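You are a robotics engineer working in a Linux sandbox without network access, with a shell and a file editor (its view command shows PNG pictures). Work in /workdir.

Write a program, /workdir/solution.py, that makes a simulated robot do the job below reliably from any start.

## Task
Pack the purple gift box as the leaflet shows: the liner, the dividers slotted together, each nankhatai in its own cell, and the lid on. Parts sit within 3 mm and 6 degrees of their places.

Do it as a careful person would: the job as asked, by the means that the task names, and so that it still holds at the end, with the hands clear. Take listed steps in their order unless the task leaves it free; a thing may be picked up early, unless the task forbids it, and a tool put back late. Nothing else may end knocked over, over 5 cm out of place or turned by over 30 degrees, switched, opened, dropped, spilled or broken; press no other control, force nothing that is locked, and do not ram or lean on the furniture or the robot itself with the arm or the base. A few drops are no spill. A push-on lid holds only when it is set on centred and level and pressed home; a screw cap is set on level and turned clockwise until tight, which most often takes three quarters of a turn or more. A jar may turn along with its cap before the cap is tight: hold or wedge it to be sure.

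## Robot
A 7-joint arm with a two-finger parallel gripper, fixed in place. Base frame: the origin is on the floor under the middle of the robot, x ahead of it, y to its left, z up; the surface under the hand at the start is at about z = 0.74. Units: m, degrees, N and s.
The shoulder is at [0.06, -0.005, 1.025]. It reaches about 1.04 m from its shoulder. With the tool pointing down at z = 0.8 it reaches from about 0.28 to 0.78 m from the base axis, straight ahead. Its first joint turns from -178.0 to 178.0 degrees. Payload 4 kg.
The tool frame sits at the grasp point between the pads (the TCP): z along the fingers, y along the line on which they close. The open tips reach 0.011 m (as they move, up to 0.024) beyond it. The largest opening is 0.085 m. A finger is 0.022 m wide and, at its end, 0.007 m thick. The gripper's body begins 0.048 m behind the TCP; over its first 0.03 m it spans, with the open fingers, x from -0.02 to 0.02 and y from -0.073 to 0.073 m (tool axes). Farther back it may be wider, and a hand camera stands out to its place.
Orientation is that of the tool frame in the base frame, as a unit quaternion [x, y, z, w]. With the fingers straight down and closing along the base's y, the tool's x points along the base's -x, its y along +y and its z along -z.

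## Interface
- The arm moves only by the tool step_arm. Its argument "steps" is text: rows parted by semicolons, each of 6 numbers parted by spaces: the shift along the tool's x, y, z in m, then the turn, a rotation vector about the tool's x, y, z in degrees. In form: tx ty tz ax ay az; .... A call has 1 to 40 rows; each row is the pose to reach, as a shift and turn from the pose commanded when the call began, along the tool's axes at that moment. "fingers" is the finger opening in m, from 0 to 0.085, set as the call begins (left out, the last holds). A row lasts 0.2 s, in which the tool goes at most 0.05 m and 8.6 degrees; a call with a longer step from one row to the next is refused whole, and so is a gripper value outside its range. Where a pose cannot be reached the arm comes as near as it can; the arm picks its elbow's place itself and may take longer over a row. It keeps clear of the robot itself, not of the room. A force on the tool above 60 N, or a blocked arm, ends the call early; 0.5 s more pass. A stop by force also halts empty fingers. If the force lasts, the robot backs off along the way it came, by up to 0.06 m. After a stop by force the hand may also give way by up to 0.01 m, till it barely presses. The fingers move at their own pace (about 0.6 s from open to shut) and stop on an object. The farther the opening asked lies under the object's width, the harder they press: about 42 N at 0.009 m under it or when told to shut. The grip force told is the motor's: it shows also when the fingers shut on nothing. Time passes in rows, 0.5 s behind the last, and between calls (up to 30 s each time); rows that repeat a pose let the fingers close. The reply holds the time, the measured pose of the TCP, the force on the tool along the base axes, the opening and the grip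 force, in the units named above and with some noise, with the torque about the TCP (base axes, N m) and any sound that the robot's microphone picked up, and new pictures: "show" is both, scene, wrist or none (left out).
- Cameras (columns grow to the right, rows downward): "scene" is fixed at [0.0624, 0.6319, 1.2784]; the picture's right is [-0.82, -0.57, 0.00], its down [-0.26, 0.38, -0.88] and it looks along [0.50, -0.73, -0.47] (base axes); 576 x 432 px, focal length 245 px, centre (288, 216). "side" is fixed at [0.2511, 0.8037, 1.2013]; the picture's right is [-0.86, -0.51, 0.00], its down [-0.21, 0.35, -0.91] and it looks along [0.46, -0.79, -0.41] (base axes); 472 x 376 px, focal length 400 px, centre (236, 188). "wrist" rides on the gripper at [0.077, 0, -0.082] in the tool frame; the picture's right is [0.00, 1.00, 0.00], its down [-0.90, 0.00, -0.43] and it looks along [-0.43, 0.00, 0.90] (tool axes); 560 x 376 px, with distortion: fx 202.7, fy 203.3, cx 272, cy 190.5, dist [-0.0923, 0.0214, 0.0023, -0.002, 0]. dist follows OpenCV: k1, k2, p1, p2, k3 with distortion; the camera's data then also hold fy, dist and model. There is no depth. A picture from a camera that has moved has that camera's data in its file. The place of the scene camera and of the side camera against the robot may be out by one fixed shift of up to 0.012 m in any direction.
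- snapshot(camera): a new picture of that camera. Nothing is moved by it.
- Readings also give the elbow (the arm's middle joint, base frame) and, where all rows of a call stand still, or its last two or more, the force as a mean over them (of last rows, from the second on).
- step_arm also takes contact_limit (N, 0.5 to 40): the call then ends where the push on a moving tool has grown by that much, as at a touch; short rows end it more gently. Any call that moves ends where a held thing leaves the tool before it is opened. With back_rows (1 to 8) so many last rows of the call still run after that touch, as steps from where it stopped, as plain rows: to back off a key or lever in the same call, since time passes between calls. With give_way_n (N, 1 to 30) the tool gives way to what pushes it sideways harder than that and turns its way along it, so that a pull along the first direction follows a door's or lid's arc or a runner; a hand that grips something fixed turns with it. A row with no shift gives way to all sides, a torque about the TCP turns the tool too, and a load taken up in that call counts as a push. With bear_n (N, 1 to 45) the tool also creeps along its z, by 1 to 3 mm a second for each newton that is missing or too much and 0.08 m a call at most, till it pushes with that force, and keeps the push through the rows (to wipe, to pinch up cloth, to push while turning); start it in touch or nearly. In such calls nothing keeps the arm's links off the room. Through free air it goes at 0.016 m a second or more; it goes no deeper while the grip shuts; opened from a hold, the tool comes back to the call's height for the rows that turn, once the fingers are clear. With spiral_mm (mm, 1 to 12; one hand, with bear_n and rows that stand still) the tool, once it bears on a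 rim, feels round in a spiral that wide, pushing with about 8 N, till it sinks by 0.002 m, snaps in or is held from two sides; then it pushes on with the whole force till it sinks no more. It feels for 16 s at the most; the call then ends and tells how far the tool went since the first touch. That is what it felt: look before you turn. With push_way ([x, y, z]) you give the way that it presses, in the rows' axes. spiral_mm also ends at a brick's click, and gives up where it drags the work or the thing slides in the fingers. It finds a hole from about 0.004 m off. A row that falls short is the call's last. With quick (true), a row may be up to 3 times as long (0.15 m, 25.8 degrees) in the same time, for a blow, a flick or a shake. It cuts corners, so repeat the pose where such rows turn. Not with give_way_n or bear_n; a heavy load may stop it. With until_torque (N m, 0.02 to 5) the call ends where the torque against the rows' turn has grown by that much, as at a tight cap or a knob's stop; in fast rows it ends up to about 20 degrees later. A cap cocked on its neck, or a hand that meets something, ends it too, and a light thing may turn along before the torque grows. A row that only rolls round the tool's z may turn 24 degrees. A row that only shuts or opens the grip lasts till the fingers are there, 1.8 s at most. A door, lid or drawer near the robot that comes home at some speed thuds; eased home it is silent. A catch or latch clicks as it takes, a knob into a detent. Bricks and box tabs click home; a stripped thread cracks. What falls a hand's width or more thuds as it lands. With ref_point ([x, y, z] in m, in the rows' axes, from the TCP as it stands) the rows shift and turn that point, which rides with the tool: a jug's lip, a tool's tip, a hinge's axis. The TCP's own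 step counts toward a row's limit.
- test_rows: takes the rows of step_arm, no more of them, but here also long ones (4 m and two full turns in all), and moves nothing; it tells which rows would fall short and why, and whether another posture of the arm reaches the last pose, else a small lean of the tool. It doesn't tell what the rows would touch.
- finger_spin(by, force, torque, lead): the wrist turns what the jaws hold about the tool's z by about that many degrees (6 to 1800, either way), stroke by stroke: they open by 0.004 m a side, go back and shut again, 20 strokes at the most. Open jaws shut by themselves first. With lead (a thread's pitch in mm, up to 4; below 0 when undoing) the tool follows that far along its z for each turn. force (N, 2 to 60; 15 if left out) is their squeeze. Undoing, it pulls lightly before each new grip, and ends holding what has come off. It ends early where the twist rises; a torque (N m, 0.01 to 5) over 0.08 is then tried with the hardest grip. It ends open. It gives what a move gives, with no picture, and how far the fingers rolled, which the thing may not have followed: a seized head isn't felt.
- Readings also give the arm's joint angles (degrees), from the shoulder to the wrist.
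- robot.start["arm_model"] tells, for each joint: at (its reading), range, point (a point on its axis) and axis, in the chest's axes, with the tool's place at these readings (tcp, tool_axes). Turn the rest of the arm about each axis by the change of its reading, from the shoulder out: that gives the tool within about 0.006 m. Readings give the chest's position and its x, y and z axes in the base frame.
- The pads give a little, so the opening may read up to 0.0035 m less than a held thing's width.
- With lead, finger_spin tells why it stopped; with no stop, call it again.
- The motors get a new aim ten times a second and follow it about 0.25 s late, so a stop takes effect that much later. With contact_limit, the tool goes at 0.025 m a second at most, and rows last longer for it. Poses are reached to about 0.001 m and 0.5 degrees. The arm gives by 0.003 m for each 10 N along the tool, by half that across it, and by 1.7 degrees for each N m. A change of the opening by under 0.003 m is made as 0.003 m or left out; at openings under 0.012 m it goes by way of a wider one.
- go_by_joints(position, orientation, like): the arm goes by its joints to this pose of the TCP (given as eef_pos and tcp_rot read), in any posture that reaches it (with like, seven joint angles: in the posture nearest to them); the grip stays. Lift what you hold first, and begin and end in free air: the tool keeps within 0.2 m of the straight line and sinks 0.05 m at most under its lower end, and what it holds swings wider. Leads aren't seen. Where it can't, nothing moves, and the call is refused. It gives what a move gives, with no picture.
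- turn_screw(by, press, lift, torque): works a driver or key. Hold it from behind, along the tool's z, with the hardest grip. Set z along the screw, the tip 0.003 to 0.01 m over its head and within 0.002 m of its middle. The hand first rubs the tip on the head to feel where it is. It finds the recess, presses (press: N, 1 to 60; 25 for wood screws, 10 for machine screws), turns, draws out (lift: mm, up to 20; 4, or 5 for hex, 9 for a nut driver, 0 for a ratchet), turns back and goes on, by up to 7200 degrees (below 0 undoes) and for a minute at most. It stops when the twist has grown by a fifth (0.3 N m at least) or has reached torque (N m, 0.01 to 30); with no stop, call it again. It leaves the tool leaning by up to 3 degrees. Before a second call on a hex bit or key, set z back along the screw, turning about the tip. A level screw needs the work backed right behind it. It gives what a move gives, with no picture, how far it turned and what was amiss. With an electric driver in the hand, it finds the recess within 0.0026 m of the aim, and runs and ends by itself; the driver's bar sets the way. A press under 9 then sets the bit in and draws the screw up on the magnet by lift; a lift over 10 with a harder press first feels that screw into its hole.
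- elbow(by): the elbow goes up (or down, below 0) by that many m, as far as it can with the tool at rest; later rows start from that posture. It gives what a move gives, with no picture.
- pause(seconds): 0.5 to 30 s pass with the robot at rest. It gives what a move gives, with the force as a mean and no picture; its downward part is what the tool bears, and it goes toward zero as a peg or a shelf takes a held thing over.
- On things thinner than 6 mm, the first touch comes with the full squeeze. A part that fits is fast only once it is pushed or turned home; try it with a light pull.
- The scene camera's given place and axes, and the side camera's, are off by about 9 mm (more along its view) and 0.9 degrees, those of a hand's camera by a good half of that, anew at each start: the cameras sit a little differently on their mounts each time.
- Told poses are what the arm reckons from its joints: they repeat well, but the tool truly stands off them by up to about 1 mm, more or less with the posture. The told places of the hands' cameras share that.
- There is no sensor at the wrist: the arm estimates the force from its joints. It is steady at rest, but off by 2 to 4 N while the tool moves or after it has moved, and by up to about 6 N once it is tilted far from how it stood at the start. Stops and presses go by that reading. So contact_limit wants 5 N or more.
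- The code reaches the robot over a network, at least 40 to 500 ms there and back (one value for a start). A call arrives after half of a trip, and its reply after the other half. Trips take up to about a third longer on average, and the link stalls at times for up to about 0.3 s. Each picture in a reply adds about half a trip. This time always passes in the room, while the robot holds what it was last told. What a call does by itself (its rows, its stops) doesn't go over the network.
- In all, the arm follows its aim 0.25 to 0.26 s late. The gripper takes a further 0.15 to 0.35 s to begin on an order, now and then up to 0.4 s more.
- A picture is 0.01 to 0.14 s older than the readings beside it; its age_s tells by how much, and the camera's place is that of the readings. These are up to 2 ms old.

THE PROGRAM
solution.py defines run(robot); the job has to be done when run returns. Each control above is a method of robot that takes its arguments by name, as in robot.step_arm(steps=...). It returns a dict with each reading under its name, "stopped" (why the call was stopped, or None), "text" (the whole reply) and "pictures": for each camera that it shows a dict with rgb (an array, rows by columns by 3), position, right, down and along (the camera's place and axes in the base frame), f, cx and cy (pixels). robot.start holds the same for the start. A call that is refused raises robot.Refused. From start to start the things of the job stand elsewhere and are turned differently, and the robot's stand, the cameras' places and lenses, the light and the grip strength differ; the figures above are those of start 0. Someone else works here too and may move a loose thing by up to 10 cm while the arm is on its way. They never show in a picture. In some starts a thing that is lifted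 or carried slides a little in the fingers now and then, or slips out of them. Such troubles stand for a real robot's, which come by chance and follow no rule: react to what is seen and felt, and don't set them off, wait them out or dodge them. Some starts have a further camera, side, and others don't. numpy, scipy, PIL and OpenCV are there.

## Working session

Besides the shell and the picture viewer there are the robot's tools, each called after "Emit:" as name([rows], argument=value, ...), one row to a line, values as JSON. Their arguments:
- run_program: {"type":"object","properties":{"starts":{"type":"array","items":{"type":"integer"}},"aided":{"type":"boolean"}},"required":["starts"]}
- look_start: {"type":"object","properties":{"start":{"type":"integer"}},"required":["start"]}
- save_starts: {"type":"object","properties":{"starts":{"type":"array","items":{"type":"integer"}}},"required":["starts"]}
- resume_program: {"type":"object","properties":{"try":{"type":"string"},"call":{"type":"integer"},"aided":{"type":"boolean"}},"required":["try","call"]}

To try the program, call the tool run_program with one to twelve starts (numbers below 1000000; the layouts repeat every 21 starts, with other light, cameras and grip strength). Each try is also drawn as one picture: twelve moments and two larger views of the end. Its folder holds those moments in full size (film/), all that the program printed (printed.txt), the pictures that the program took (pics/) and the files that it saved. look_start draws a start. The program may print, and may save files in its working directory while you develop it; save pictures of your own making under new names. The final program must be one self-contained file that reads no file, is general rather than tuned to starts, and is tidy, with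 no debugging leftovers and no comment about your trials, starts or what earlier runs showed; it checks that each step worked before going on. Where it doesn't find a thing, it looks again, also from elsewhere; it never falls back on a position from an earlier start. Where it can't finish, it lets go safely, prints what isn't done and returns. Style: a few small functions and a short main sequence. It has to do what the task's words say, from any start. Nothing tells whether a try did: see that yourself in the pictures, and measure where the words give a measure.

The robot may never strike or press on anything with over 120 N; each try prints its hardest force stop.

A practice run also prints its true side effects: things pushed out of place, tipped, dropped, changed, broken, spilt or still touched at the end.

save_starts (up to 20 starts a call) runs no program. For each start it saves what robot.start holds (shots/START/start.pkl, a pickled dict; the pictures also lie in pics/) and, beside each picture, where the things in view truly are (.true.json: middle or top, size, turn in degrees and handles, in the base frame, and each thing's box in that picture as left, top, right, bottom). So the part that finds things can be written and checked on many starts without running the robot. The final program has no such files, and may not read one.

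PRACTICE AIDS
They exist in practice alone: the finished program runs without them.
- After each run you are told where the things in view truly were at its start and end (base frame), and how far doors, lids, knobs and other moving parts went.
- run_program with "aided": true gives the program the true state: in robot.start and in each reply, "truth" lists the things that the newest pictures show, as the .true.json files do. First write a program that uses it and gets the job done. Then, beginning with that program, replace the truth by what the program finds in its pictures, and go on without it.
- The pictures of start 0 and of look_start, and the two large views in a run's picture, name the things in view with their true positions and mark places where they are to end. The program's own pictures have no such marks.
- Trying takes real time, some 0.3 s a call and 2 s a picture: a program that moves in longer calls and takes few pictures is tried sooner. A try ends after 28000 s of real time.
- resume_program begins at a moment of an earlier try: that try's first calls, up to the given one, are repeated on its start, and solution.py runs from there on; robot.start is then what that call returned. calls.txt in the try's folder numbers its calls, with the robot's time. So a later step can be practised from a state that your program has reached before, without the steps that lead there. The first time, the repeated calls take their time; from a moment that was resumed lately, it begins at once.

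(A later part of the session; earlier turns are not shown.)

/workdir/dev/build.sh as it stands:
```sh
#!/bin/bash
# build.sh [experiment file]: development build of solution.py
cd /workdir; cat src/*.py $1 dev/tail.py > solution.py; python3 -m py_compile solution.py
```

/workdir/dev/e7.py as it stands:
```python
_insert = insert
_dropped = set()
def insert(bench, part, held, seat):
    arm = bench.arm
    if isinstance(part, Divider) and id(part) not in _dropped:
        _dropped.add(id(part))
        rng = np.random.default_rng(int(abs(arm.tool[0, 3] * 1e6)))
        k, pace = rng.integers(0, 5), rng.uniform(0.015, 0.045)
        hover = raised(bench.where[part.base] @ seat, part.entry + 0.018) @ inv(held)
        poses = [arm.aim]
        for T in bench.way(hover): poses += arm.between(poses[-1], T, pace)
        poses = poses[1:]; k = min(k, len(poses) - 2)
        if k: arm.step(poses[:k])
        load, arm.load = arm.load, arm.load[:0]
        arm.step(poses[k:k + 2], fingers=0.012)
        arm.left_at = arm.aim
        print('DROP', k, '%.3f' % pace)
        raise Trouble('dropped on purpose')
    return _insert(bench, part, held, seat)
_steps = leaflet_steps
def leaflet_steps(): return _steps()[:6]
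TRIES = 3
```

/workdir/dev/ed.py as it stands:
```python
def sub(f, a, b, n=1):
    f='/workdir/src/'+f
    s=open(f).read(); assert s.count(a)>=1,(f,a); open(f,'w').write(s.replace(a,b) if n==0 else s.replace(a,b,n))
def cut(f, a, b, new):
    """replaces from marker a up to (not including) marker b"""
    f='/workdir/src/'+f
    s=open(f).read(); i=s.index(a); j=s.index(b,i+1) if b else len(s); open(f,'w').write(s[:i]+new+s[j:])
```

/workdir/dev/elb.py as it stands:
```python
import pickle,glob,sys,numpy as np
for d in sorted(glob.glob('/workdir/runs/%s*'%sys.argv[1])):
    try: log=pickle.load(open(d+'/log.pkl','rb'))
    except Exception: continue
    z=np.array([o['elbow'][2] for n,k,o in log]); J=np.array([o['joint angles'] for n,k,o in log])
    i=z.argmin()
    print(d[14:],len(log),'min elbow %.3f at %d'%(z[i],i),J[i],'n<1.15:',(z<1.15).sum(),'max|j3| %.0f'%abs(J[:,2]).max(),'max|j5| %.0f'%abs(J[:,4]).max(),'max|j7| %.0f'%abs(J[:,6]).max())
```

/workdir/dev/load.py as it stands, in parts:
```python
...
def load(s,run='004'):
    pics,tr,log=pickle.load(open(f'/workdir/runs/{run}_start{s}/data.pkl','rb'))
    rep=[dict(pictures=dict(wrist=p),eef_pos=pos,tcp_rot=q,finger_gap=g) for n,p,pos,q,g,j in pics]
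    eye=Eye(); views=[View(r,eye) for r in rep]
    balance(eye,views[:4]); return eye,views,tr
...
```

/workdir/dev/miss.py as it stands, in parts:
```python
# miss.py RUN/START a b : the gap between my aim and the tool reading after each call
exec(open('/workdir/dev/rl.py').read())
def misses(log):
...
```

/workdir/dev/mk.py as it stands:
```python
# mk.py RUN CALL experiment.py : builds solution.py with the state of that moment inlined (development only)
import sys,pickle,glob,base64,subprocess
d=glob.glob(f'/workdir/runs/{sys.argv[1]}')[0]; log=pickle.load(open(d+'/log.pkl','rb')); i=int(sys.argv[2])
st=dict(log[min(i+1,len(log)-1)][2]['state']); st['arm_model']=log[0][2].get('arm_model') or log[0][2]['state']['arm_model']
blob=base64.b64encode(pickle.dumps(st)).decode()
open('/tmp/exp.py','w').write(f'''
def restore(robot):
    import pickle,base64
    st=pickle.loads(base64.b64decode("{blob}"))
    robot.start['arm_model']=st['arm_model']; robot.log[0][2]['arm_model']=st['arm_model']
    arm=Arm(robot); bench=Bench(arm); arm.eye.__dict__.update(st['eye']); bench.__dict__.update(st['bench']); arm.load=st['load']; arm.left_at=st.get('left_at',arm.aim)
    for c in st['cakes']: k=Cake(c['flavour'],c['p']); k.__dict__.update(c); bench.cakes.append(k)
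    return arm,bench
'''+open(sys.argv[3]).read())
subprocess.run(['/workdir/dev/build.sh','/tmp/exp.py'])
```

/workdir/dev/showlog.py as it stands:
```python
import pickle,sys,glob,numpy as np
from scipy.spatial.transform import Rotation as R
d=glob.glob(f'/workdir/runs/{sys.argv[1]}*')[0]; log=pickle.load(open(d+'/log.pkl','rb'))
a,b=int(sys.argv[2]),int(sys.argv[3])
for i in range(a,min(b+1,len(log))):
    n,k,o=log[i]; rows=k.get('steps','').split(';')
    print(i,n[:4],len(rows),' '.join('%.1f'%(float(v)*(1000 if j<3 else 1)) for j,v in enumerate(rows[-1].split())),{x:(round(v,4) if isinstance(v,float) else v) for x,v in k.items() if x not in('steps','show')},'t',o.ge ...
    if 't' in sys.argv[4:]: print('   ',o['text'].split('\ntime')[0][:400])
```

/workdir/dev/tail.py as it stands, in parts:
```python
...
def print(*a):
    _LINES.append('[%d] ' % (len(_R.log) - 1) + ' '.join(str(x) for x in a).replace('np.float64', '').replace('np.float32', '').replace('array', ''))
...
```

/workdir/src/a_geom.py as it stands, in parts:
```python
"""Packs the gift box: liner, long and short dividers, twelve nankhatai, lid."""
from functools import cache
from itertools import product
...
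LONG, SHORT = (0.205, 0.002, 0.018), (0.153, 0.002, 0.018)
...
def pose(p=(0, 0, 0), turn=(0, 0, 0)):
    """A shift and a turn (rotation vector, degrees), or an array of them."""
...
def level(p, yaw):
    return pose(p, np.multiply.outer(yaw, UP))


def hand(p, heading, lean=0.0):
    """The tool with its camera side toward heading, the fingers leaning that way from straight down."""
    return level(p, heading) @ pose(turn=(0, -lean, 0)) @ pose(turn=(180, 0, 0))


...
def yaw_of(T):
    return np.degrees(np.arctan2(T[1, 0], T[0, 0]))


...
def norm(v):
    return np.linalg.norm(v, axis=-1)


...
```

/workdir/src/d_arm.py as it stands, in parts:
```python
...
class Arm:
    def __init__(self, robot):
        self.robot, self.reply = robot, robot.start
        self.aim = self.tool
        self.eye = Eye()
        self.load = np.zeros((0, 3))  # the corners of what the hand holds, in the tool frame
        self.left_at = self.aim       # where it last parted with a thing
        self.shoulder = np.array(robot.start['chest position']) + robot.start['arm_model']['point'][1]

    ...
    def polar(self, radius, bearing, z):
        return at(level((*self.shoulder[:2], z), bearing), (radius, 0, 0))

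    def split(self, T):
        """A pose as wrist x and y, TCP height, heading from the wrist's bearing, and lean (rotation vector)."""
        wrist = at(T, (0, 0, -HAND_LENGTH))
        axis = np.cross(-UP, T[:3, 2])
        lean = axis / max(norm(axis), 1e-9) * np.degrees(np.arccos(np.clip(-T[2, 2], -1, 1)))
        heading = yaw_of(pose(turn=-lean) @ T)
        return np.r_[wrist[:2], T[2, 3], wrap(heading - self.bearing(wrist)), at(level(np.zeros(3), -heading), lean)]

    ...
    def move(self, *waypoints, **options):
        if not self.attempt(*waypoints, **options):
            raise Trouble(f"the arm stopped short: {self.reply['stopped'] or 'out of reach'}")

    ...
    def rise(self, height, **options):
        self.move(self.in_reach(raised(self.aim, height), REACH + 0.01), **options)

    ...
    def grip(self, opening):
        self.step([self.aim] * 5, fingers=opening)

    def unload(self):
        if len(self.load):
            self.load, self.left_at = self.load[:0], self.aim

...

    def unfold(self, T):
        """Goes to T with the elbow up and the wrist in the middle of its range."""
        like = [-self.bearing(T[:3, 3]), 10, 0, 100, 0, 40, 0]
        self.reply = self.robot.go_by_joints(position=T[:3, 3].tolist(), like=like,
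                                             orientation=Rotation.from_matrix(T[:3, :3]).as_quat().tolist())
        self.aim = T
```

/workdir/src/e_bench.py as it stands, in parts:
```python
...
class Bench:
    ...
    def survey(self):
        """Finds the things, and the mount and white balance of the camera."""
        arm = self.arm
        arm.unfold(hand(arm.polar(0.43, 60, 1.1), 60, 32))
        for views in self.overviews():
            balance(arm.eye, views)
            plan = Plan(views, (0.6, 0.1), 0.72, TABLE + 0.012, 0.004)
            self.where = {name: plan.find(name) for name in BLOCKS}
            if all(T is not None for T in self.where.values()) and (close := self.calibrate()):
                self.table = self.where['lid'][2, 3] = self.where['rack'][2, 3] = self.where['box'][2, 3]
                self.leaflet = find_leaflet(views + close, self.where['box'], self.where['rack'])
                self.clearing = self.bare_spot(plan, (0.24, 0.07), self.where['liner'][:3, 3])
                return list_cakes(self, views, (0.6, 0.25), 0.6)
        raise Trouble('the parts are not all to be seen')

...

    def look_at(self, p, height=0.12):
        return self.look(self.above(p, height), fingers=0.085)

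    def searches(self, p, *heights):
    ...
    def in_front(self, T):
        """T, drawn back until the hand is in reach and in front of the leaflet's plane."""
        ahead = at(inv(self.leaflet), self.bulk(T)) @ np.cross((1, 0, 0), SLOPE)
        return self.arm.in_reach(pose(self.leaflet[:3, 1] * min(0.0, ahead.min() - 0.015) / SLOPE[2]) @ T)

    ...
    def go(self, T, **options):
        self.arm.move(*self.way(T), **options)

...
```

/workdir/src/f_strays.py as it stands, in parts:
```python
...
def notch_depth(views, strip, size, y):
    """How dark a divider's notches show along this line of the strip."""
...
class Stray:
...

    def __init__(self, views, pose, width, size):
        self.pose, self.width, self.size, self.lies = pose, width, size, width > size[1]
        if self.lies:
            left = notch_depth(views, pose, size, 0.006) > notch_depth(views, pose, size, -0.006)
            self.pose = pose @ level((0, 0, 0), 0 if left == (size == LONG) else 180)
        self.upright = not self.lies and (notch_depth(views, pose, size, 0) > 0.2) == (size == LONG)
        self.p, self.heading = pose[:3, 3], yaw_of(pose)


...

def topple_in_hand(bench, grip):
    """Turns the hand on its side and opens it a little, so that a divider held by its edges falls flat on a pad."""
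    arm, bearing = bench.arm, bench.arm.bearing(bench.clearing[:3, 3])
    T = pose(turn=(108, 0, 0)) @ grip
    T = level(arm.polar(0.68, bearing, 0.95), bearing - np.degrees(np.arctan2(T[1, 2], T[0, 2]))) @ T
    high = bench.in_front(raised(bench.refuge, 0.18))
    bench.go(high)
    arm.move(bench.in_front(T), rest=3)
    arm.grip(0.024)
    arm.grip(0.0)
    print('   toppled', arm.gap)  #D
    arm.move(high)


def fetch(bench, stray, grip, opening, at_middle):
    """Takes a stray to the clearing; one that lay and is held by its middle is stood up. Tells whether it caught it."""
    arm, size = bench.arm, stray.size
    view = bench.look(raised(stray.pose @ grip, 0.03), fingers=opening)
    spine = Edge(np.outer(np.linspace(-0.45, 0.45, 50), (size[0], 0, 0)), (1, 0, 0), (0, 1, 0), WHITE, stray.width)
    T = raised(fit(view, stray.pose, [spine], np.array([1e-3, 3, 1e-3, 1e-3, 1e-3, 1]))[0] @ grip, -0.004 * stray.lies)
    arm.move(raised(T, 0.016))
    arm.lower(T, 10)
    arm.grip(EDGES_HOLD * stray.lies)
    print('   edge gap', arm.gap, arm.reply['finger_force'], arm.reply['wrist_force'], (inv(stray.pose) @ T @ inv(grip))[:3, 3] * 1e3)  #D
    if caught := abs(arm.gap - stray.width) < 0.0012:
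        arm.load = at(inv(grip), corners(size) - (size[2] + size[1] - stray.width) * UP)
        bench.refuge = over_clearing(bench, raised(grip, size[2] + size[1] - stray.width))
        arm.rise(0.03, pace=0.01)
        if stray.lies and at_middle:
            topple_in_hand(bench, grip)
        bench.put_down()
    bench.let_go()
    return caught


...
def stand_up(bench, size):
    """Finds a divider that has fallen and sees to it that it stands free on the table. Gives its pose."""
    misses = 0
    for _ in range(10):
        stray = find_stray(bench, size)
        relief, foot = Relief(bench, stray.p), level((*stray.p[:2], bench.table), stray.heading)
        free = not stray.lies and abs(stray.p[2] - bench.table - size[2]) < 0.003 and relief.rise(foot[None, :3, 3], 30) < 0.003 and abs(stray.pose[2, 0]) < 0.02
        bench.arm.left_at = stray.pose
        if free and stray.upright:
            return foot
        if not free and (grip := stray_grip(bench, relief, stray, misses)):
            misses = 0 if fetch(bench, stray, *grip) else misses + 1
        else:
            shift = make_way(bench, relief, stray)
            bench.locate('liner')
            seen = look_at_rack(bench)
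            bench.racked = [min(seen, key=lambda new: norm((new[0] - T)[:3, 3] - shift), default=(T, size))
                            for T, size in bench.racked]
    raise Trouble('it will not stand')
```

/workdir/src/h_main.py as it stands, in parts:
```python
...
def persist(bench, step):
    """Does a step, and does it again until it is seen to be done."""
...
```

```bash
cd /workdir && cat > /tmp/t.py <<'E'
import pickle,glob
for d in sorted(glob.glob('/workdir/runs/02[5-8]*')):
    try: log=pickle.load(open(d+'/log.pkl','rb'))
    except Exception: continue
    for i,(n,k,o) in enumerate(log):
        if k.get('fingers')==0.024 and log[i+1][1].get('fingers')==0.0 and o['eef_pos'][2]>0.88:
            print(d[14:],i,[(round(log[j][2]['finger_gap']*1e3,1),log[j][2]['finger_force']) for j in range(i-4,i)],'->',log[i+1][2]['finger_gap'], 'Fz',log[i-4][2]['wrist_force'][2], log[i-4][2]['eef_pos'][2])
E
python3 /tmp/t.py
```

```text
027_start119 138 [(18.1, 10.7), (18.1, 10.3), (18.1, 10.4), (18.1, 10.7)] -> 0.0019 Fz 0.2 0.7781
027_start119 254 [(18.1, 8.8), (18.1, 7.6), (18.1, 7.4), (18.1, 7.3)] -> 0.0019 Fz 2.7 0.7654
027_start123 51 [(17.5, 6.9), (17.5, 6.6), (17.5, 6.8), (17.5, 6.1)] -> 0.002 Fz 1.3 0.7782
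027_start123 146 [(17.9, 10.4), (17.9, 9.7), (17.9, 9.4), (17.9, 9.0)] -> 0.002 Fz 1.3 0.7739
027_start123 195 [(17.9, 9.7), (17.9, 8.8), (17.9, 9.7), (17.9, 9.9)] -> 0.002 Fz 4.4 0.7716
028_start105 96 [(17.8, 10.9), (17.8, 12.0), (17.8, 12.0), (17.8, 11.5)] -> 0.0021 Fz 0.3 0.7786
028_start105 147 [(17.8, 11.2), (17.8, 11.3), (17.8, 11.7), (17.8, 11.3)] -> 0.0021 Fz -0.1 0.7773
028_start105 244 [(17.8, 10.9), (17.8, 11.1), (17.8, 11.4), (17.8, 11.5)] -> 0.0021 Fz 0.3 0.7778
028_start107 116 [(18.1, 6.0), (18.1, 6.0), (17.5, 5.6), (17.3, 4.5)] -> 0.0019 Fz 3.5 0.7669
028_start107 167 [(18.1, 5.8), (18.1, 6.0), (18.1, 6.2), (18.1, 6.0)] -> 0.0019 Fz 3.1 0.7775
028_start109 117 [(18.0, 7.3), (18.0, 5.8), (18.0, 5.7), (18.0, 5.8)] -> 0.0019 Fz 3.9 0.7653
028_start109 183 [(18.0, 8.8), (17.3, 5.1), (16.8, 4.1), (16.3, 2.6)] -> 0.0 Fz 5.6 0.765
028_start114 101 [(17.9, 7.2), (17.9, 6.7), (17.9, 7.2), (17.6, 6.9)] -> 0.0019 Fz 4.6 0.7655
028_start114 201 [(18.2, 8.1), (18.2, 9.5), (18.2, 8.8), (18.2, 8.9)] -> 0.0019 Fz 4.8 0.7715
```

```bash
cd /workdir && cat dev/ed.py && python3 - <<'E'
import sys; sys.path.insert(0,'/workdir/dev')
from ed import *
cut('d_arm.py','    def unfold(self, T):','        self.aim = T\n','')
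E
tail -15 src/d_arm.py
```

```text
def sub(f, a, b, n=1):
    f='/workdir/src/'+f
    s=open(f).read(); assert s.count(a)>=1,(f,a); open(f,'w').write(s.replace(a,b) if n==0 else s.replace(a,b,n))
def cut(f, a, b, new):
    """replaces from marker a up to (not including) marker b"""
    f='/workdir/src/'+f
    s=open(f).read(); i=s.index(a); j=s.index(b,i+1) if b else len(s); open(f,'w').write(s[:i]+new+s[j:])

    def settle(self, T, points, tolerance=0.0003):
        """The joints stick a little: comes to T afresh until these points of the tool stand true in plan."""
        bias = np.zeros(3)
        for attempt in range(14):
            side = (-1) ** attempt
            aside = pose((0, 0, 0.004)) @ T @ pose((0.002 * side, 0.002 * side, 0), (0, 0, 2.5 * side))
            self.move(aside, pose(bias) @ T, pace=0.01, rest=2)
            miss = (at(self.tool, points) - at(T, points))[:, :2]
            if abs(miss).max() < tolerance * (1 + attempt / 10):
                break
            bias[:2] -= 0.3 * miss.mean(0)
        print('   settle', attempt, (miss * 1e3).round(2).tolist())  #D

        self.aim = T
```

```bash
cd /workdir && python3 - <<'E'
import sys; sys.path.insert(0,'/workdir/dev')
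from ed import *
sub('d_arm.py','''#D

        self.aim = T
''','''#D

    def lift_elbow(self):
        self.reply = self.robot.elbow(by=0.3)

    def unfold(self, bearing):
        """Goes to a pose high over the table, with the elbow up and the wrist in the middle of its range."""
        T = hand(self.polar(0.43, bearing, 1.1), bearing, 32)
        with suppress(self.robot.Refused):
            self.reply = self.robot.go_by_joints(position=T[:3, 3].tolist(), like=[-bearing, 10, 0, 100, 0, 40, 0],
                                                 orientation=Rotation.from_matrix(T[:3, :3]).as_quat().tolist())
            self.aim = T

    def unwind(self):
        """Undoes it if the wrist has flipped over or the elbow has swung out."""
        upper_arm, forearm = np.abs(self.reply['joint angles'])[[2, 4]]
        if forearm > 100:
            print('   UNWIND', self.reply['joint angles'])  #D
            self.rise(1.1 - self.aim[2, 3])
            self.unfold(self.bearing(self.aim[:3, 3]))
            print('   unwound', self.reply['joint angles'])  #D
        elif upper_arm > 50 and self.reply['elbow'][2] < 1.25:
            print('   elbow', self.reply['joint angles'])  #D
            self.lift_elbow()
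''')
sub('a_geom.py','from functools import cache','from contextlib import suppress\nfrom functools import cache')
sub('e_bench.py','arm.unfold(hand(arm.polar(0.43, 60, 1.1), 60, 32))','arm.unfold(60)')
sub('e_bench.py','''    def look_at(self, p, height=0.12):
''','''    def look_at(self, p, height=0.12):
        self.arm.unwind()
''')
cut('f_strays.py','def topple_in_hand','def fetch','''def topple_in_hand(bench, grip):
    """Turns the hand on its side and opens it a little, so that a divider held by its edges falls flat on a pad."""
    arm, T = bench.arm, pose(turn=(108, 0, 0)) @ grip
    T = level((0.68, 0, 0.96), -np.degrees(np.arctan2(T[1, 2], T[0, 2]))) @ T
    bearing = arm.bearing(bench.clearing[:3, 3])
    T = min((level((*arm.shoulder[:2], 0), bearing + turn) @ T for turn in (0, -20, 20, -40, 40, -60, 60)),
            key=lambda T: norm((bench.in_front(T) - T)[:3, 3]))
    upright = hand(arm.polar(0.5, arm.bearing(T[:3, 3]), 0.96), arm.bearing(T[:3, 3]) + arm.split(T)[3])
    bench.go(upright)
    if arm.gap > LONG[2] - 0.001:
        arm.lift_elbow()
        arm.move(T, rest=3)
        arm.grip(0.024)
        arm.grip(0.0)
        print('   toppled', arm.gap, arm.reply['joint angles'])  #D
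        if not arm.holding:
            arm.unload()
        arm.move(upright)


''')
sub('f_strays.py','''    def __init__(self, views, pose, width, size):
        self.pose, self.width, self.size, self.lies = pose, width, size, width > size[1]
        if self.lies:
            left = notch_depth(views, pose, size, 0.006) > notch_depth(views, pose, size, -0.006)
            self.pose = pose @ level((0, 0, 0), 0 if left == (size == LONG) else 180)
        self.upright = not self.lies and (notch_depth(views, pose, size, 0) > 0.2) == (size == LONG)
        self.p, self.heading = pose[:3, 3], yaw_of(pose)
''','''    def __init__(self, views, strip, width, size):
        self.pose, self.width, self.size, self.lies = strip, width, size, width > size[1]
        if self.lies:
            left = notch_depth(views, strip, size, 0.006) > notch_depth(views, strip, size, -0.006)
            self.pose = strip @ level((0, 0, 0), 0 if left == (size == LONG) else 180)
        self.upright = not self.lies and (notch_depth(views, strip, size, 0) > 0.2) == (size == LONG)
        self.p, self.heading = strip[:3, 3], yaw_of(strip)
''')
sub('f_strays.py','''        free = not stray.lies and abs(stray.p[2] - bench.table - size[2]) < 0.003 and relief.rise(foot[None, :3, 3], 30) < 0.003 and abs(stray.pose[2, 0]) < 0.02
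''','''        free = (not stray.lies and abs(stray.p[2] - bench.table - size[2]) < 0.003
                and abs(stray.pose[2, 0]) < 0.02 and relief.rise(foot[None, :3, 3], 30) < 0.003)
''')
E
dev/build.sh dev/e7.py; cat > dev/e9.py <<'E'
def run(robot):
    arm, bench = restore(robot)
    step = leaflet_steps()[3 + len(bench.seated) - 2]; step.taken = True
    persist(bench, step)
E
python3 dev/mk.py 028_start114 209 dev/e9.py; sed -n 205,214p runs/028_start114/calls.txt | cut -c1-100
```

```text
205 448.6 s step_arm
206 450.8 s step_arm
207 452.9 s step_arm
208 455.1 s step_arm
209 456.8 s step_arm
210 458.5 s step_arm
211 460.4 s step_arm
212 462.3 s step_arm
213 464.2 s step_arm
214 467.4 s step_arm
```

Emit:
resume_program(try="028_start114", call=209)

```text
start 114: the program ran to its end; ended at 505 s after 19 calls; force stops 0; side effects: none; picture: runs/030_start114/film.png
truly, at the start (base frame, m): gift box middle [0.621, 0.487, 0.748], turned 3.0 degrees; gold liner middle [0.869, 0.323, 0.752], turned 5.0 degrees; long divider middle [0.613, 0.353, 0.755], turned -5.0 degrees; long divider middle [0.61, 0.327, 0.755], turned -5.0 degrees; short divider middle [0.608, 0.301, 0.755], turned -5.0 degrees; short divider middle [0.606, 0.275, 0.755], turned -5.0 degrees; short divider middle [0.604, 0.249, 0.755], turned -5.0 degrees; pistachio nankhatai middle [0.245, 0.252, 0.754], turned -133.0 degrees; pistachio nankhatai middle [0.23, 0.673, 0.754], turned 73.0 degrees; pistachio nankhatai middle [0.312, 0.268, 0.754], turned -179.0 degrees; pistachio nankhatai middle [0.064, 0.417, 0.754], turned -168.0 degrees; rose nankhatai middle [0.34, 0.334, 0.758], turned 0.0 degrees; rose nankhatai middle [0.34, 0.402, 0.758], turned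 0.0 degrees; rose nankhatai middle [0.41, 0.475, 0.758], turned 136.0 degrees; rose nankhatai middle [0.186, 0.426, 0.754], turned 94.0 degrees; cocoa nankhatai middle [0.26, 0.495, 0.758], turned 70.0 degrees
truly, at the end (base frame, m): gift box middle [0.622, 0.487, 0.748], turned 3.0 degrees; gold liner middle [0.623, 0.487, 0.756], turned 3.0 degrees; long divider middle [0.624, 0.461, 0.753], turned 3.0 degrees; long divider middle [0.621, 0.513, 0.753], turned 3.0 degrees; short divider middle [0.623, 0.486, 0.753], turned 93.0 degrees; short divider middle [0.602, 0.283, 0.755], turned -8.0 degrees; short divider middle [0.598, 0.257, 0.755], turned -8.0 degrees; pistachio nankhatai middle [0.245, 0.252, 0.754], turned -133.0 degrees; pistachio nankhatai middle [0.23, 0.673, 0.754], turned 73.0 degrees; pistachio nankhatai middle [0.312, 0.268, 0.754], turned -179.0 degrees; pistachio nankhatai middle [0.064, 0.417, 0.754], turned -168.0 degrees; rose nankhatai middle [0.34, 0.334, 0.758], turned 0.0 degrees; rose nankhatai middle [0.34, 0.402, 0.758], turned 0.0 degrees; rose nankhatai middle [0.41, 0.475, 0.758], turned 136.0 degrees; rose nankhatai middle [0.186, 0.426, 0.754], turned 94.0 degrees; cocoa nankhatai middle [0.26, 0.495, 0.758], turned 70.0 degrees
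```

```bash
cd /workdir && cat runs/030_start114/notes.txt | cut -c1-200; python3 dev/showlog.py 028_start114 196 212 j | sed 's/.* t /t /' | cut -c1-200
```

```text
[0] == short divider
[0]    UNWIND [19.1, 68.2, -26.7, 50.1, -111.6, -38.9, 115.2]
[2]    unwound [-2.2, -4.7, -21.6, 109.3, -4.4, 43.1, 5.2]
[6]    strips [('0.79', ([0.862, 0.328, 0.757]), '3 1'), ('0.16', ([0.862, 0.328, 0.758]), '3 0')]
[6]    notch 0 0.01
[6]    grip 56.8 [((0.699), ([-25.,  -0., -33.,   0.])), ((0.649), ([ 64.,   0., -33.,   0.]))]
[7]    take short divider 1.00 [ 0.006 -0.348  0.   ] [0.862 0.327 0.74 ] 2.964778137812067
[10]    gap 0.0019 37.9
[10]    held 1.00 [-0.064 -0.55   0.   ] [-0.    -0.    -0.091]
[12]    held 1.00 [-0.    -0.033  0.064] [ 0.    -0.    -0.164]
[12]    track liner 1.00 [ 0.622  0.073 -0.   ] -0.03 0.0
[14]    settle 0 [[-0.07, -0.28], [-0.07, -0.28], [0.12, -0.28], [0.12, -0.27]]
[15]    held 1.00 [-0.    -0.017 -0.014] [ 0.    -0.     0.043]
[16]   down [-1.3, 3.4, 0.7] [[-0.29, -0.26, 0.38], [-0.29, -0.21, 0.07]]
[19]    track liner 1.00 [-0.382  0.15  -0.   ] 0.01 0.0
[19]    placed 1.00 [-0.207 -0.338] -0.13 [ -4.425   5.339 235.968]
t 423.4 [0.6187, 0.3604, 0.7708] F [-1.1, 1.2, 2.3] gap 0.0336 0.1  [48.7, 52.0, 15.0, 99.9, -34.6, -7.5, 9.6]
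t 426.0 [0.6193, 0.3598, 0.7715] F [0.2, 1.6, 4.8] gap 0.0182 8.1  [48.7, 52.0, 15.1, 99.9, -34.6, -7.7, 9.6]
t 427.5 [0.619, 0.3604, 0.7996] F [-0.4, 1.3, -0.8] gap 0.0182 9.5  [51.0, 48.9, 18.8, 99.9, -35.3, -3.4, 9.8]
t 430.2 [0.8515, 0.3275, 0.9478] F [-0.6, 1.0, -0.4] gap 0.0182 8.8  [43.5, 62.6, 48.3, 46.1, -34.3, 42.2, -11.1]
t 436.1 [0.6707, 0.2394, 0.9419] F [-2.8, 1.7, 1.6] gap 0.0182 8.9  [10.2, 69.4, -13.0, 118.1, -169.3, 108.4, 91.4]
t 438.0 [0.6707, 0.2394, 0.9418] F [-2.6, 1.8, 1.5] gap 0.0237 0.0  [10.2, 69.4, -13.0, 118.1, -169.3, 108.4, 91.4]
t 440.1 [0.6707, 0.2394, 0.9418] F [-2.7, 1.6, 1.6] gap 0.0019 38.2  [10.2, 69.4, -13.0, 118.1, -169.3, 108.4, 91.4]
t 444.7 [0.8516, 0.3276, 0.9476] F [-1.2, 1.9, 0.7] gap 0.0019 37.5  [18.3, 62.1, -33.5, 42.8, -118.5, -50.3, 128.3]
t 446.7 [0.8515, 0.3276, 0.7922] F [-0.2, 0.9, -0.5] gap 0.0019 37.7  [20.2, 71.0, -23.5, 50.5, -110.3, -35.6, 111.6]
t 448.6 [0.8514, 0.3273, 0.7674] F [-0.9, 1.9, 0.6] gap 0.0019 37.6  [20.6, 73.0, -22.2, 50.3, -108.6, -33.9, 109.2]
t 450.8 [0.8515, 0.3272, 0.7676] F [-0.9, 1.5, 0.8] gap 0.0122 0.0  [20.6, 73.0, -22.2, 50.3, -108.6, -33.9, 109.2]
t 452.9 [0.8515, 0.3272, 0.7676] F [-0.8, 1.7, 0.7] gap 0.0019 37.5  [20.6, 73.0, -22.3, 50.3, -108.6, -33.9, 109.2]
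t 455.1 [0.8515, 0.3272, 0.7677] F [-0.9, 1.7, 0.6] gap 0.0141 0.0  [20.6, 73.0, -22.2, 50.3, -108.6, -33.9, 109.2]
t 456.8 [0.8516, 0.3271, 0.8314] F [0.2, 1.4, -0.2] gap 0.0141 0.0  [19.1, 68.2, -26.7, 50.1, -111.6, -38.9, 115.2]
t 458.5 [0.8704, 0.3348, 0.8496] F [-0.7, 2.3, 0.4] gap 0.0848 0.0  [8.5, 70.9, -43.5, 48.5, -114.2, -33.6, 146.9]
t 460.4 [0.7798, 0.3687, 0.8502] F [-0.7, 1.9, -0.4] gap 0.0848 0.0  [9.3, 65.8, -46.8, 58.3, -116.6, -41.1, 146.6]
t 462.3 [0.7417, 0.2809, 0.8499] F [-0.1, 1.1, 0.2] gap 0.0848 0.0  [2.2, 61.3, -48.1, 65.2, -122.8, -49.1, 148.0]
```

```bash
cd /workdir && dev/build.sh dev/e7.py
```

```text
(no output)
```

Emit:
run_program(starts=[130,135,140,144,137])

```text
start 130: the program ran to its end; ended at 325 s after 146 calls; force stops 0; side effects: none; picture: runs/031_start130/film.png
truly, at the start (base frame, m): gift box middle [0.647, -0.092, 0.748], turned -95.0 degrees; gold liner middle [0.455, -0.398, 0.752], turned -88.0 degrees; long divider middle [0.502, -0.093, 0.755], turned -89.0 degrees; long divider middle [0.476, -0.093, 0.755], turned -89.0 degrees; short divider middle [0.45, -0.093, 0.755], turned -89.0 degrees; short divider middle [0.424, -0.094, 0.755], turned -89.0 degrees; short divider middle [0.398, -0.094, 0.755], turned -89.0 degrees; pistachio nankhatai middle [0.388, 0.09, 0.754], turned -96.0 degrees; pistachio nankhatai middle [0.491, 0.192, 0.758], turned -67.0 degrees; pistachio nankhatai middle [0.474, 0.292, 0.754], turned -31.0 degrees; pistachio nankhatai middle [0.675, 0.237, 0.758], turned -76.0 degrees; rose nankhatai middle [0.416, 0.194, 0.754], turned 169.0 degrees; rose nankhatai middle [0.552, 0.16, 0.758], turned -90.0 degrees; rose nankhatai middle [0.54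, 0.36, 0.754], turned 99.0 degrees; rose nankhatai middle [0.877, 0.29, 0.754], turned -49.0 degrees; cocoa nankhatai middle [0.48, 0.11, 0.758], turned -4.0 degrees
truly, at the end (base frame, m): gift box middle [0.657, -0.093, 0.748], turned -97.0 degrees; gold liner middle [0.656, -0.094, 0.756], turned -97.0 degrees; long divider middle [0.464, -0.357, 0.749], turned 87.0 degrees; long divider middle [0.476, -0.093, 0.755], turned -89.0 degrees; short divider middle [0.45, -0.093, 0.755], turned -89.0 degrees; short divider middle [0.424, -0.094, 0.755], turned -89.0 degrees; short divider middle [0.398, -0.094, 0.755], turned -89.0 degrees; pistachio nankhatai middle [0.388, 0.09, 0.754], turned -96.0 degrees; pistachio nankhatai middle [0.491, 0.192, 0.758], turned -67.0 degrees; pistachio nankhatai middle [0.474, 0.292, 0.754], turned -31.0 degrees; pistachio nankhatai middle [0.675, 0.237, 0.758], turned -76.0 degrees; rose nankhatai middle [0.416, 0.194, 0.754], turned 169.0 degrees; rose nankhatai middle [0.552, 0.16, 0.758], turned -90.0 degrees; rose nankhatai middle [0.54, 0.36, 0.754], turned 99.0 degrees; rose nankhatai middle [0.877, 0.29, 0.754], turned -49.0 degrees; cocoa nankhatai middle [0.48, 0.11, 0.758], turned -4.0 degrees

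start 135: the program ran to its end; ended at 574 s after 274 calls; force stops 0; side effects: none; picture: runs/031_start135/film.png
truly, at the start (base frame, m): gift box middle [0.621, 0.487, 0.748], turned 3.0 degrees; gold liner middle [0.869, 0.323, 0.752], turned 5.0 degrees; long divider middle [0.613, 0.353, 0.755], turned -5.0 degrees; long divider middle [0.61, 0.327, 0.755], turned -5.0 degrees; short divider middle [0.608, 0.301, 0.755], turned -5.0 degrees; short divider middle [0.606, 0.275, 0.755], turned -5.0 degrees; short divider middle [0.604, 0.249, 0.755], turned -5.0 degrees; pistachio nankhatai middle [0.245, 0.252, 0.754], turned -133.0 degrees; pistachio nankhatai middle [0.23, 0.673, 0.754], turned 73.0 degrees; pistachio nankhatai middle [0.312, 0.268, 0.754], turned -179.0 degrees; pistachio nankhatai middle [0.064, 0.417, 0.754], turned -168.0 degrees; rose nankhatai middle [0.34, 0.334, 0.758], turned 0.0 degrees; rose nankhatai middle [0.34, 0.402, 0.758], turned 0.0 degrees; rose nankhatai middle [0.41, 0.475, 0.758], turned 136.0 degrees; rose nankhatai middle [0.186, 0.426, 0.754], turned 94.0 degrees; cocoa nankhatai middle [0.26, 0.495, 0.758], turned 70.0 degrees
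truly, at the end (base frame, m): gift box middle [0.621, 0.487, 0.748], turned 3.0 degrees; gold liner middle [0.621, 0.488, 0.756], turned 3.0 degrees; long divider middle [0.622, 0.462, 0.753], turned 3.0 degrees; long divider middle [0.619, 0.514, 0.753], turned 3.0 degrees; short divider middle [0.621, 0.488, 0.753], turned 93.0 degrees; short divider middle [0.569, 0.485, 0.753], turned 93.0 degrees; short divider middle [0.672, 0.491, 0.753], turned 93.0 degrees; pistachio nankhatai middle [0.245, 0.252, 0.754], turned -133.0 degrees; pistachio nankhatai middle [0.23, 0.673, 0.754], turned 73.0 degrees; pistachio nankhatai middle [0.312, 0.268, 0.754], turned -179.0 degrees; pistachio nankhatai middle [0.064, 0.417, 0.754], turned -168.0 degrees; rose nankhatai middle [0.34, 0.334, 0.758], turned 0.0 degrees; rose nankhatai middle [0.34, 0.402, 0.758], turned 0.0 degrees; rose nankhatai middle [0.41, 0.475, 0.758], turned 136.0 degrees; rose nankhatai middle [0.186, 0.426, 0.754], turned 94.0 degrees; cocoa nankhatai middle [0.26, 0.495, 0.758], turned 70.0 degrees

start 140: the program ran to its end; ended at 763 s after 367 calls; force stops 0; side effects: none; picture: runs/031_start140/film.png
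truly, at the start (base frame, m): gift box middle [0.767, -0.005, 0.748], turned -47.0 degrees; gold liner middle [0.854, -0.344, 0.752], turned -47.0 degrees; long divider middle [0.694, -0.12, 0.755], turned -46.0 degrees; long divider middle [0.675, -0.139, 0.755], turned -46.0 degrees; short divider middle [0.656, -0.157, 0.755], turned -46.0 degrees; short divider middle [0.638, -0.175, 0.755], turned -46.0 degrees; short divider middle [0.619, -0.193, 0.755], turned -46.0 degrees; pistachio nankhatai middle [0.396, 0.231, 0.754], turned 119.0 degrees; pistachio nankhatai middle [0.489, -0.057, 0.754], turned 75.0 degrees; pistachio nankhatai middle [0.398, 0.025, 0.754], turned -158.0 degrees; pistachio nankhatai middle [0.537, 0.252, 0.758], turned -31.0 degrees; rose nankhatai middle [0.426, 0.122, 0.758], turned 75.0 degrees; rose nankhatai middle [0.525, 0.115, 0.758], turned -45.0 degrees; rose nankhatai middle [0.352, 0.167, 0.754], turned -74.0 degrees; rose nankhatai middle [0.621, 0.211, 0.758], turned -45.0 degrees; cocoa nankhatai middle [0.549, 0.03, 0.758], turned -122.0 degrees
truly, at the end (base frame, m): gift box middle [0.767, -0.004, 0.748], turned -47.0 degrees; gold liner middle [0.768, -0.004, 0.756], turned -47.0 degrees; long divider middle [0.787, 0.013, 0.753], turned -47.0 degrees; long divider middle [0.749, -0.022, 0.753], turned -47.0 degrees; short divider middle [0.768, -0.005, 0.753], turned 43.0 degrees; short divider middle [0.803, -0.043, 0.753], turned 43.0 degrees; short divider middle [0.732, 0.034, 0.753], turned 43.0 degrees; pistachio nankhatai middle [0.396, 0.231, 0.754], turned 119.0 degrees; pistachio nankhatai middle [0.489, -0.057, 0.754], turned 75.0 degrees; pistachio nankhatai middle [0.398, 0.025, 0.754],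 turned -158.0 degrees; pistachio nankhatai middle [0.537, 0.252, 0.758], turned -31.0 degrees; rose nankhatai middle [0.426, 0.122, 0.758], turned 75.0 degrees; rose nankhatai middle [0.525, 0.115, 0.758], turned -45.0 degrees; rose nankhatai middle [0.352, 0.167, 0.754], turned -74.0 degrees; rose nankhatai middle [0.621, 0.211, 0.758], turned -45.0 degrees; cocoa nankhatai middle [0.549, 0.03, 0.758], turned -122.0 degrees

start 144: the program ran to its end; ended at 866 s after 390 calls; force stops 0; side effects: none; picture: runs/031_start144/film.png
truly, at the start (base frame, m): gift box middle [0.707, 0.073, 0.748], turned -42.0 degrees; gold liner middle [0.764, -0.235, 0.752], turned -40.0 degrees; long divider middle [0.618, -0.046, 0.755], turned -45.0 degrees; long divider middle [0.6, -0.065, 0.755], turned -45.0 degrees; short divider middle [0.581, -0.083, 0.755], turned -45.0 degrees; short divider middle [0.563, -0.101, 0.755], turned -45.0 degrees; short divider middle [0.544, -0.12, 0.755], turned -45.0 degrees; pistachio nankhatai middle [0.438, -0.009, 0.754], turned -55.0 degrees; pistachio nankhatai middle [0.404, 0.235, 0.758], turned -45.0 degrees; pistachio nankhatai middle [0.453, 0.283, 0.758], turned -45.0 degrees; pistachio nankhatai middle [0.293, 0.317, 0.754], turned 157.0 degrees; rose nankhatai middle [0.406, 0.137, 0.758], turned -45.0 degrees; rose nankhatai middle [0.454, 0.185, 0.758], turned -45.0 degrees; rose nankhatai middle [0.313, 0.103, 0.754], turned 165.0 degrees; rose nankhatai middle [0.489, 0.342, 0.758], turned -6.0 degrees; cocoa nankhatai middle [0.465, 0.074, 0.758], turned 158.0 degrees
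truly, at the end (base frame, m): gift box middle [0.706, 0.073, 0.748], turned -42.0 degrees; gold liner middle [0.705, 0.073, 0.756], turned -42.0 degrees; long divider middle [0.723, 0.092, 0.753], turned -42.0 degrees; long divider middle [0.688, 0.053, 0.753], turned -42.0 degrees; short divider middle [0.583, -0.082, 0.755], turned -45.0 degrees; short divider middle [0.705, 0.072, 0.753], turned 49.0 degrees; short divider middle [0.744, 0.038, 0.753], turned 49.0 degrees; pistachio nankhatai middle [0.438, -0.009, 0.754], turned -55.0 degrees; pistachio nankhatai middle [0.404, 0.235, 0.758], turned -45.0 degrees; pistachio nankhatai middle [0.453, 0.283, 0.758], turned -45.0 degrees; pistachio nankhatai middle [0.293, 0.317, 0.754], turned 157.0 degrees; rose nankhatai middle [0.406, 0.137, 0.758], turned -45.0 degrees; rose nankhatai middle [0.454, 0.185, 0.758], turned -45.0 degrees; rose nankhatai middle [0.313, 0.103, 0.754], turned 165.0 degrees; rose nankhatai middle [0.489, 0.342, 0.758], turned -6.0 degrees; cocoa nankhatai middle [0.465, 0.074, 0.758], turned 158.0 degrees

start 137: the program ran to its end; ended at 680 s after 327 calls; force stops 0; side effects: none; picture: runs/031_start137/film.png
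truly, at the start (base frame, m): gift box middle [0.744, -0.145, 0.748], turned -90.0 degrees; gold liner middle [0.573, -0.434, 0.752], turned -92.0 degrees; long divider middle [0.605, -0.158, 0.755], turned -82.0 degrees; long divider middle [0.579, -0.161, 0.755], turned -82.0 degrees; short divider middle [0.553, -0.165, 0.755], turned -82.0 degrees; short divider middle [0.527, -0.169, 0.755], turned -82.0 degrees; short divider middle [0.502, -0.172, 0.755], turned -82.0 degrees; pistachio nankhatai middle [0.643, 0.295, 0.754], turned -71.0 degrees; pistachio nankhatai middle [0.575, 0.042, 0.758], turned -175.0 degrees; pistachio nankhatai middle [0.981, 0.194, 0.754], turned 159.0 degrees; pistachio nankhatai middle [0.745, 0.182, 0.758], turned 93.0 degrees; rose nankhatai middle [0.492, 0.033, 0.754], turned -100.0 degrees; rose nankhatai middle [0.652, 0.11, 0.758], turned -90.0 degrees; rose nankhatai middle [0.72, 0.11, 0.758], turned -90.0 degrees; rose nankhatai middle [0.587, 0.134, 0.758], turned -79.0 degrees; cocoa nankhatai middle [0.49, 0.143, 0.754], turned 56.0 degrees
truly, at the end (base frame, m): gift box middle [0.715, -0.394, 0.748], turned -98.0 degrees; gold liner middle [0.714, -0.394, 0.756], turned -98.0 degrees; long divider middle [0.74, -0.398, 0.753], turned 82.0 degrees; long divider middle [0.579, -0.408, 0.741], turned 86.0 degrees; short divider middle [0.499, -0.36, 0.755], turned -102.0 degrees; short divider middle [0.474, -0.352, 0.755], turned -102.0 degrees; short divider middle [0.448, -0.345, 0.755], turned -103.0 degrees; pistachio nankhatai middle [0.643, 0.295, 0.754], turned -71.0 degrees; pistachio nankhatai middle [0.545, -0.233, 0.758], turned 177.0 degrees; pistachio nankhatai middle [0.981, 0.194, 0.754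], turned 159.0 degrees; pistachio nankhatai middle [0.739, -0.26, 0.758], turned 92.0 degrees; rose nankhatai middle [0.492, 0.033, 0.754], turned -100.0 degrees; rose nankhatai middle [0.636, -0.204, 0.758], turned -106.0 degrees; rose nankhatai middle [0.698, -0.213, 0.758], turned -108.0 degrees; rose nankhatai middle [0.586, -0.239, 0.758], turned -132.0 degrees; cocoa nankhatai middle [0.49, 0.143, 0.754], turned 56.0 degrees
```

```bash
cd /workdir && python3 dev/sn.py 031; python3 dev/elb.py 031; grep -h 'UNWIND\|elbow' runs/031*/notes.txt | wc -l
```

```text
##### 031_start130
[10]liner 
[24]long drop ND [40]LIE(0.71/0.23 z743 t0) DRAG(z744 7mm) 4.4N -0.4 [51]LIE(0.75/0.22 z743 t0) grip(0 5.0 0 d0 L28) stop stop gap15.5/0.0N [62]LIE(0.75/0.18 z743 t0) grip(13 5.0 0 d0 L28) gap18.1/10.3N [75]LIE(0.76/0.20 z742 t0) grip(0 8.0 0 d0 L42) gap18.1/12.7N stop [83] TROUBLE long divider: it slipped out of the fingers ND [91]LIE(0.82/0.21 z761 t12) grip(0 8.0 0 d0 L42) gap16.0/0.5N [101]LIE(0.77/0.19 z761 t14) grip(13 8.0 0 d0 L42) gap18.1/12.8N [114]LIE(0.76/0.20 z742 t0) grip(0 8.0 0 d0 L42) gap18.1/12.1N top2.1 [135]STAND(0.63/0.15 z757 t0) stop [140] TROUBLE long divider: it slipped out of the fingers ND [144] Stopped, as the long divider did not work. Not done: long divider; long divider; sho
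##### 031_start135
[10]liner 
[25]long drop ND [41]STAND(0.72/0.17 z77 t0) grip(0 8.0 0 d9 L42) gap2.0/24.7N [56]STAND(0.74/0.17 z757 t1) 
[71]long drop ND [86]STAND(0.71/0.16 z768 t3) grip(0 8.0 0 d9 L42) gap2.0/25.4N [101]STAND(0.75/0.18 z757 t0) 
[116]short drop ND [132]STAND(0.84/0.17 z771 t0) grip(0 8.0 0 d9 L42) gap2.0/24.2N stop [137] TROUBLE short divider: it slipped out of the fingers ND [145]STAND(0.80/0.18 z771 t0) grip(0 8.0 0 d9 L42) gap2.0/24.4N [160]STAND(0.77/0.17 z757 t1) 
[173]short drop ND [189]STAND(0.83/0.19 z771 t0) grip(0 8.0 0 d9 L42) gap2.0/24.7N [204]STAND(0.78/0.17 z757 t0) 
[219]short drop ND [235]LIE(0.89/0.22 z754 t4) grip(0 8.0 0 d0 L42) gap17.9/6.1N top2.0 [256]STAND(0.77/0.17 z757 t0)
##### 031_start137
[10]liner 
[27]long drop ND [42]LIE(0.84/0.39 z756 t1) DRAG(z756 12mm) 3.4N -0.5 [52]LIE(0.85/0.41 z757 t3) grip(0 5.0 -3 d0 L42) gap18.1/6.4N top1.9 [74]STAND(0.81/0.16 z758 t0) 
[91]long drop ND [107]STAND(0.37/0.08 z753 t0) [111]STAND(0.43/0.18 z754 t0) [115]STAND(0.21/0.18 z764 t3) [119]STAND(0.46/0.29 z754 t0) [123]STAND(0.61/0.13 z753 t0) [127]STAND(0.61/0.13 z754 t0) [131]STAND(0.57/0.09 z753 t0) grip(0 8.0 0 d9 L42) gap2.7/18.5N stop [137] TROUBLE long divider: it slipped out of the fingers ND [150]STAND(0.50/0.13 z754 t0) [154]STAND(0.48/0.06 z754 t0) [158]LIE(0.76/0.76 z741 t0) grip(0 5.0 0 d0 L28) stop gap16.7/3.7N [169]LIE(0.74/0.73 z742 t0) grip(13 5.0 3 d0 L28) gap18.1/7.5N stop stop [183]LIE(0.85/0.77 z75 t4) grip(0 8.0 0 d0 L42) gap15.7/0.1N [193]LIE(0.84/0.77 z742 t1) [197]LIE(0.82/0.73 z742 t1) grip(13 8.0 0 d0 L28) gap18.1/5.4N stop stop [211]LIE(0.85/0.76 z749 t4) grip(0 8.0 0 d0 L42) gap18.1/6.6N top1.9 [232]STAND(0.80/0.18 z765 t4) grip(0 8.0 0 d9 L42) gap1.9/16.3N stop stop [248]STAND(0.82/0.18 z766 t4) grip(0 8.0 0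 d9 L42) gap1.9/16.2N stop stop [264]STAND(0.80/0.19 z764 t4) grip(0 8.0 0 d9 L42) gap1.9/16.8N stop stop [281]LIE(0.82/0.75 z742 t0) grip(0 8.0 0 d0 L42) gap18.1/7.1N top1.9 stop [303]LIE(0.80/0.74 z743 t0) grip(0 8.0 0 d0 L42) gap18.1/8.8N top1.9 stop [321] TROUBLE long divider: it will not stand ND [325] Stopped, as the long divider did not work. Not done: long divider; short divider; sh
##### 031_start140
[10]liner 
[25]long drop ND [41]LIE(0.66/0.18 z76 t7) grip(91 8.0 0 d0 L42) gap17.9/9.1N [54]LIE(0.68/0.20 z743 t0) [58]LIE(0.75/0.18 z742 t0) grip(0 8.0 0 d0 L42) gap17.9/8.7N top2.0 [79]STAND(0.67/0.12 z758 t0) 
[95]long drop ND [111]STAND(0.76/0.16 z772 t0) grip(0 8.0 0 d9 L42) gap2.0/24.6N [126]STAND(0.67/0.12 z757 t0) 
[139]short drop ND [154]LIE(0.86/0.21 z756 t0) grip(0 8.0 0 d0 L42) gap17.9/9.1N top2.0 [175]STAND(0.74/0.14 z757 t0) 
[189]short drop ND [205]LIE(0.76/0.19 z747 t3) grip(0 8.0 0 d0 L42) gap15.7/0.1N [215]LIE(0.74/0.18 z747 t2) grip(13 8.0 0 d0 L42) gap15.1/0.5N [225]STAND(0.80/0.68 z764 t0) [229]STAND(0.83/0.70 z764 t0) DRAG(z764 12mm) 2.0N -3.3 [239]LIE(0.70/0.30 z747 t10) [243]LIE(0.69/0.19 z747 t2) grip(-13 8.0 0 d0 L42) gap15.7/0.1N [253]STAND(0.80/0.63 z764 t0) [257]STAND(0.85/0.66 z764 t0) DRAG(z764 12mm) 2.1N -3.5 [267]LIE(0.65/0.31 z747 t12) [271]LIE(0.62/0.19 z747 t9) grip(-39 5.0 -3 d0 L28) gap17.9/8.5N [284]LIE(0.78/0.18 z743 t0) grip(0 8.0 0 d0 L42) gap17.9/9.0N top2.0 [305]STAND(0.74/0.14 z757 t0) 
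[320]short drop ND [336]STAND(0.80/0.16 z772 t0) grip(0 8.0 0 d9 L42) gap2.0/24.6N [351]STAND(0.75/0.14 z757 t0)
##### 031_start144
[10]liner 
[26]long drop ND [42]LIE(0.83/0.19 z756 t0) DRAG(z756 12mm) 5.2N -1.5 [52]LIE(0.83/0.20 z757 t0) grip(0 5.0 -3 d0 L42) gap15.2/0.5N [62]LIE(0.82/0.22 z757 t0) grip(13 5.0 -3 d0 L42) gap17.6/6.0N [75]LIE(0.78/0.15 z743 t0) grip(0 8.0 0 d0 L42) gap15.2/0.1N [85]LIE(0.70/0.16 z743 t1) [89]LIE(0.78/0.18 z743 t0) grip(13 8.0 0 d0 L42) gap17.6/6.3N [102]LIE(0.78/0.15 z743 t0) grip(0 8.0 0 d0 L42) gap18.0/7.3N top2.0 [123]STAND(0.76/0.13 z758 t0) 
[136]long drop ND [151]STAND(0.81/0.17 z764 t0) grip(0 8.0 0 d9 L42) gap2.0/37.2N [166]STAND(0.76/0.13 z758 t0) 
[179]short drop ND [195]LIE(0.84/0.19 z757 t0) grip(13 5.0 3 d0 L42) gap15.2/0.2N [205]LIE(0.84/0.19 z756 t0) grip(65 5.0 3 d0 L42) gap18.0/5.9N [219]LIE(0.82/0.21 z743 t0) grip(0 8.0 0 d0 L42) gap18.0/6.9N top2.0 [240]STAND(0.82/0.15 z758 t0) [252] TROUBLE short divider: it does not go in stop ND [265]STAND(0.82/0.16 z758 t0) 
[280]short drop ND [296]STAND(0.85/0.18 z768 t3) grip(0 8.0 0 d9 L42) gap2.0/37.3N [311]STAND(0.82/0.15 z758 t0) 
[325]short [330]STAND(0.16/0.06 z763 t0) [334]STAND(0.09/0.03 z74 t1) [338]STAND(0.27/0.04 z746 t0) [342]STAND(0.13/0.07 z772 t7) [342] TROUBLE short divider: it is not to be seen ND [351]STAND(0.17/0.07 z762 t1) [355]STAND(0.09/0.03 z74 t1) [359]STAND(0.29/0.05 z748 t0) [363]STAND(0.14/0.08 z75 t6) [363] TROUBLE short divider: it is not to be seen ND [372]STAND(0.17/0.07 z762 t0) [376]STAND(0.08/0.03 z74 t1) [380]STAND(0.26/0.07 z748 t2) [384]STAND(0.13/0.05 z745 t9) [384] TROUBLE short divider: it is not to be seen ND [388] Stopped, as the short divider did not work. Not done: short divider
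031_start130 147 min elbow 1.123 at 122 [-71.5  77.  -37.8 118.7  24.9 -99.9 -63.1] n<1.15: 3 max|j3| 70 max|j5| 58 max|j7| 133
031_start135 275 min elbow 1.104 at 104 [ 39.2  78.5  50.4  37.4 -44.7  44.5 -10.5] n<1.15: 46 max|j3| 58 max|j5| 59 max|j7| 142
031_start137 328 min elbow 1.058 at 56 [-45.4  86.2 -66.1  35.1  29.9  98.2 110.8] n<1.15: 23 max|j3| 81 max|j5| 53 max|j7| 134
031_start140 368 min elbow 1.072 at 48 [-16.3  83.3  14.5  20.7  12.2  41.  -41.5] n<1.15: 33 max|j3| 58 max|j5| 42 max|j7| 145
031_start144 391 min elbow 1.127 at 212 [  8.9  75.2  55.8  66.4 -67.5  25.    9.7] n<1.15: 6 max|j3| 60 max|j5| 68 max|j7| 140
5
```

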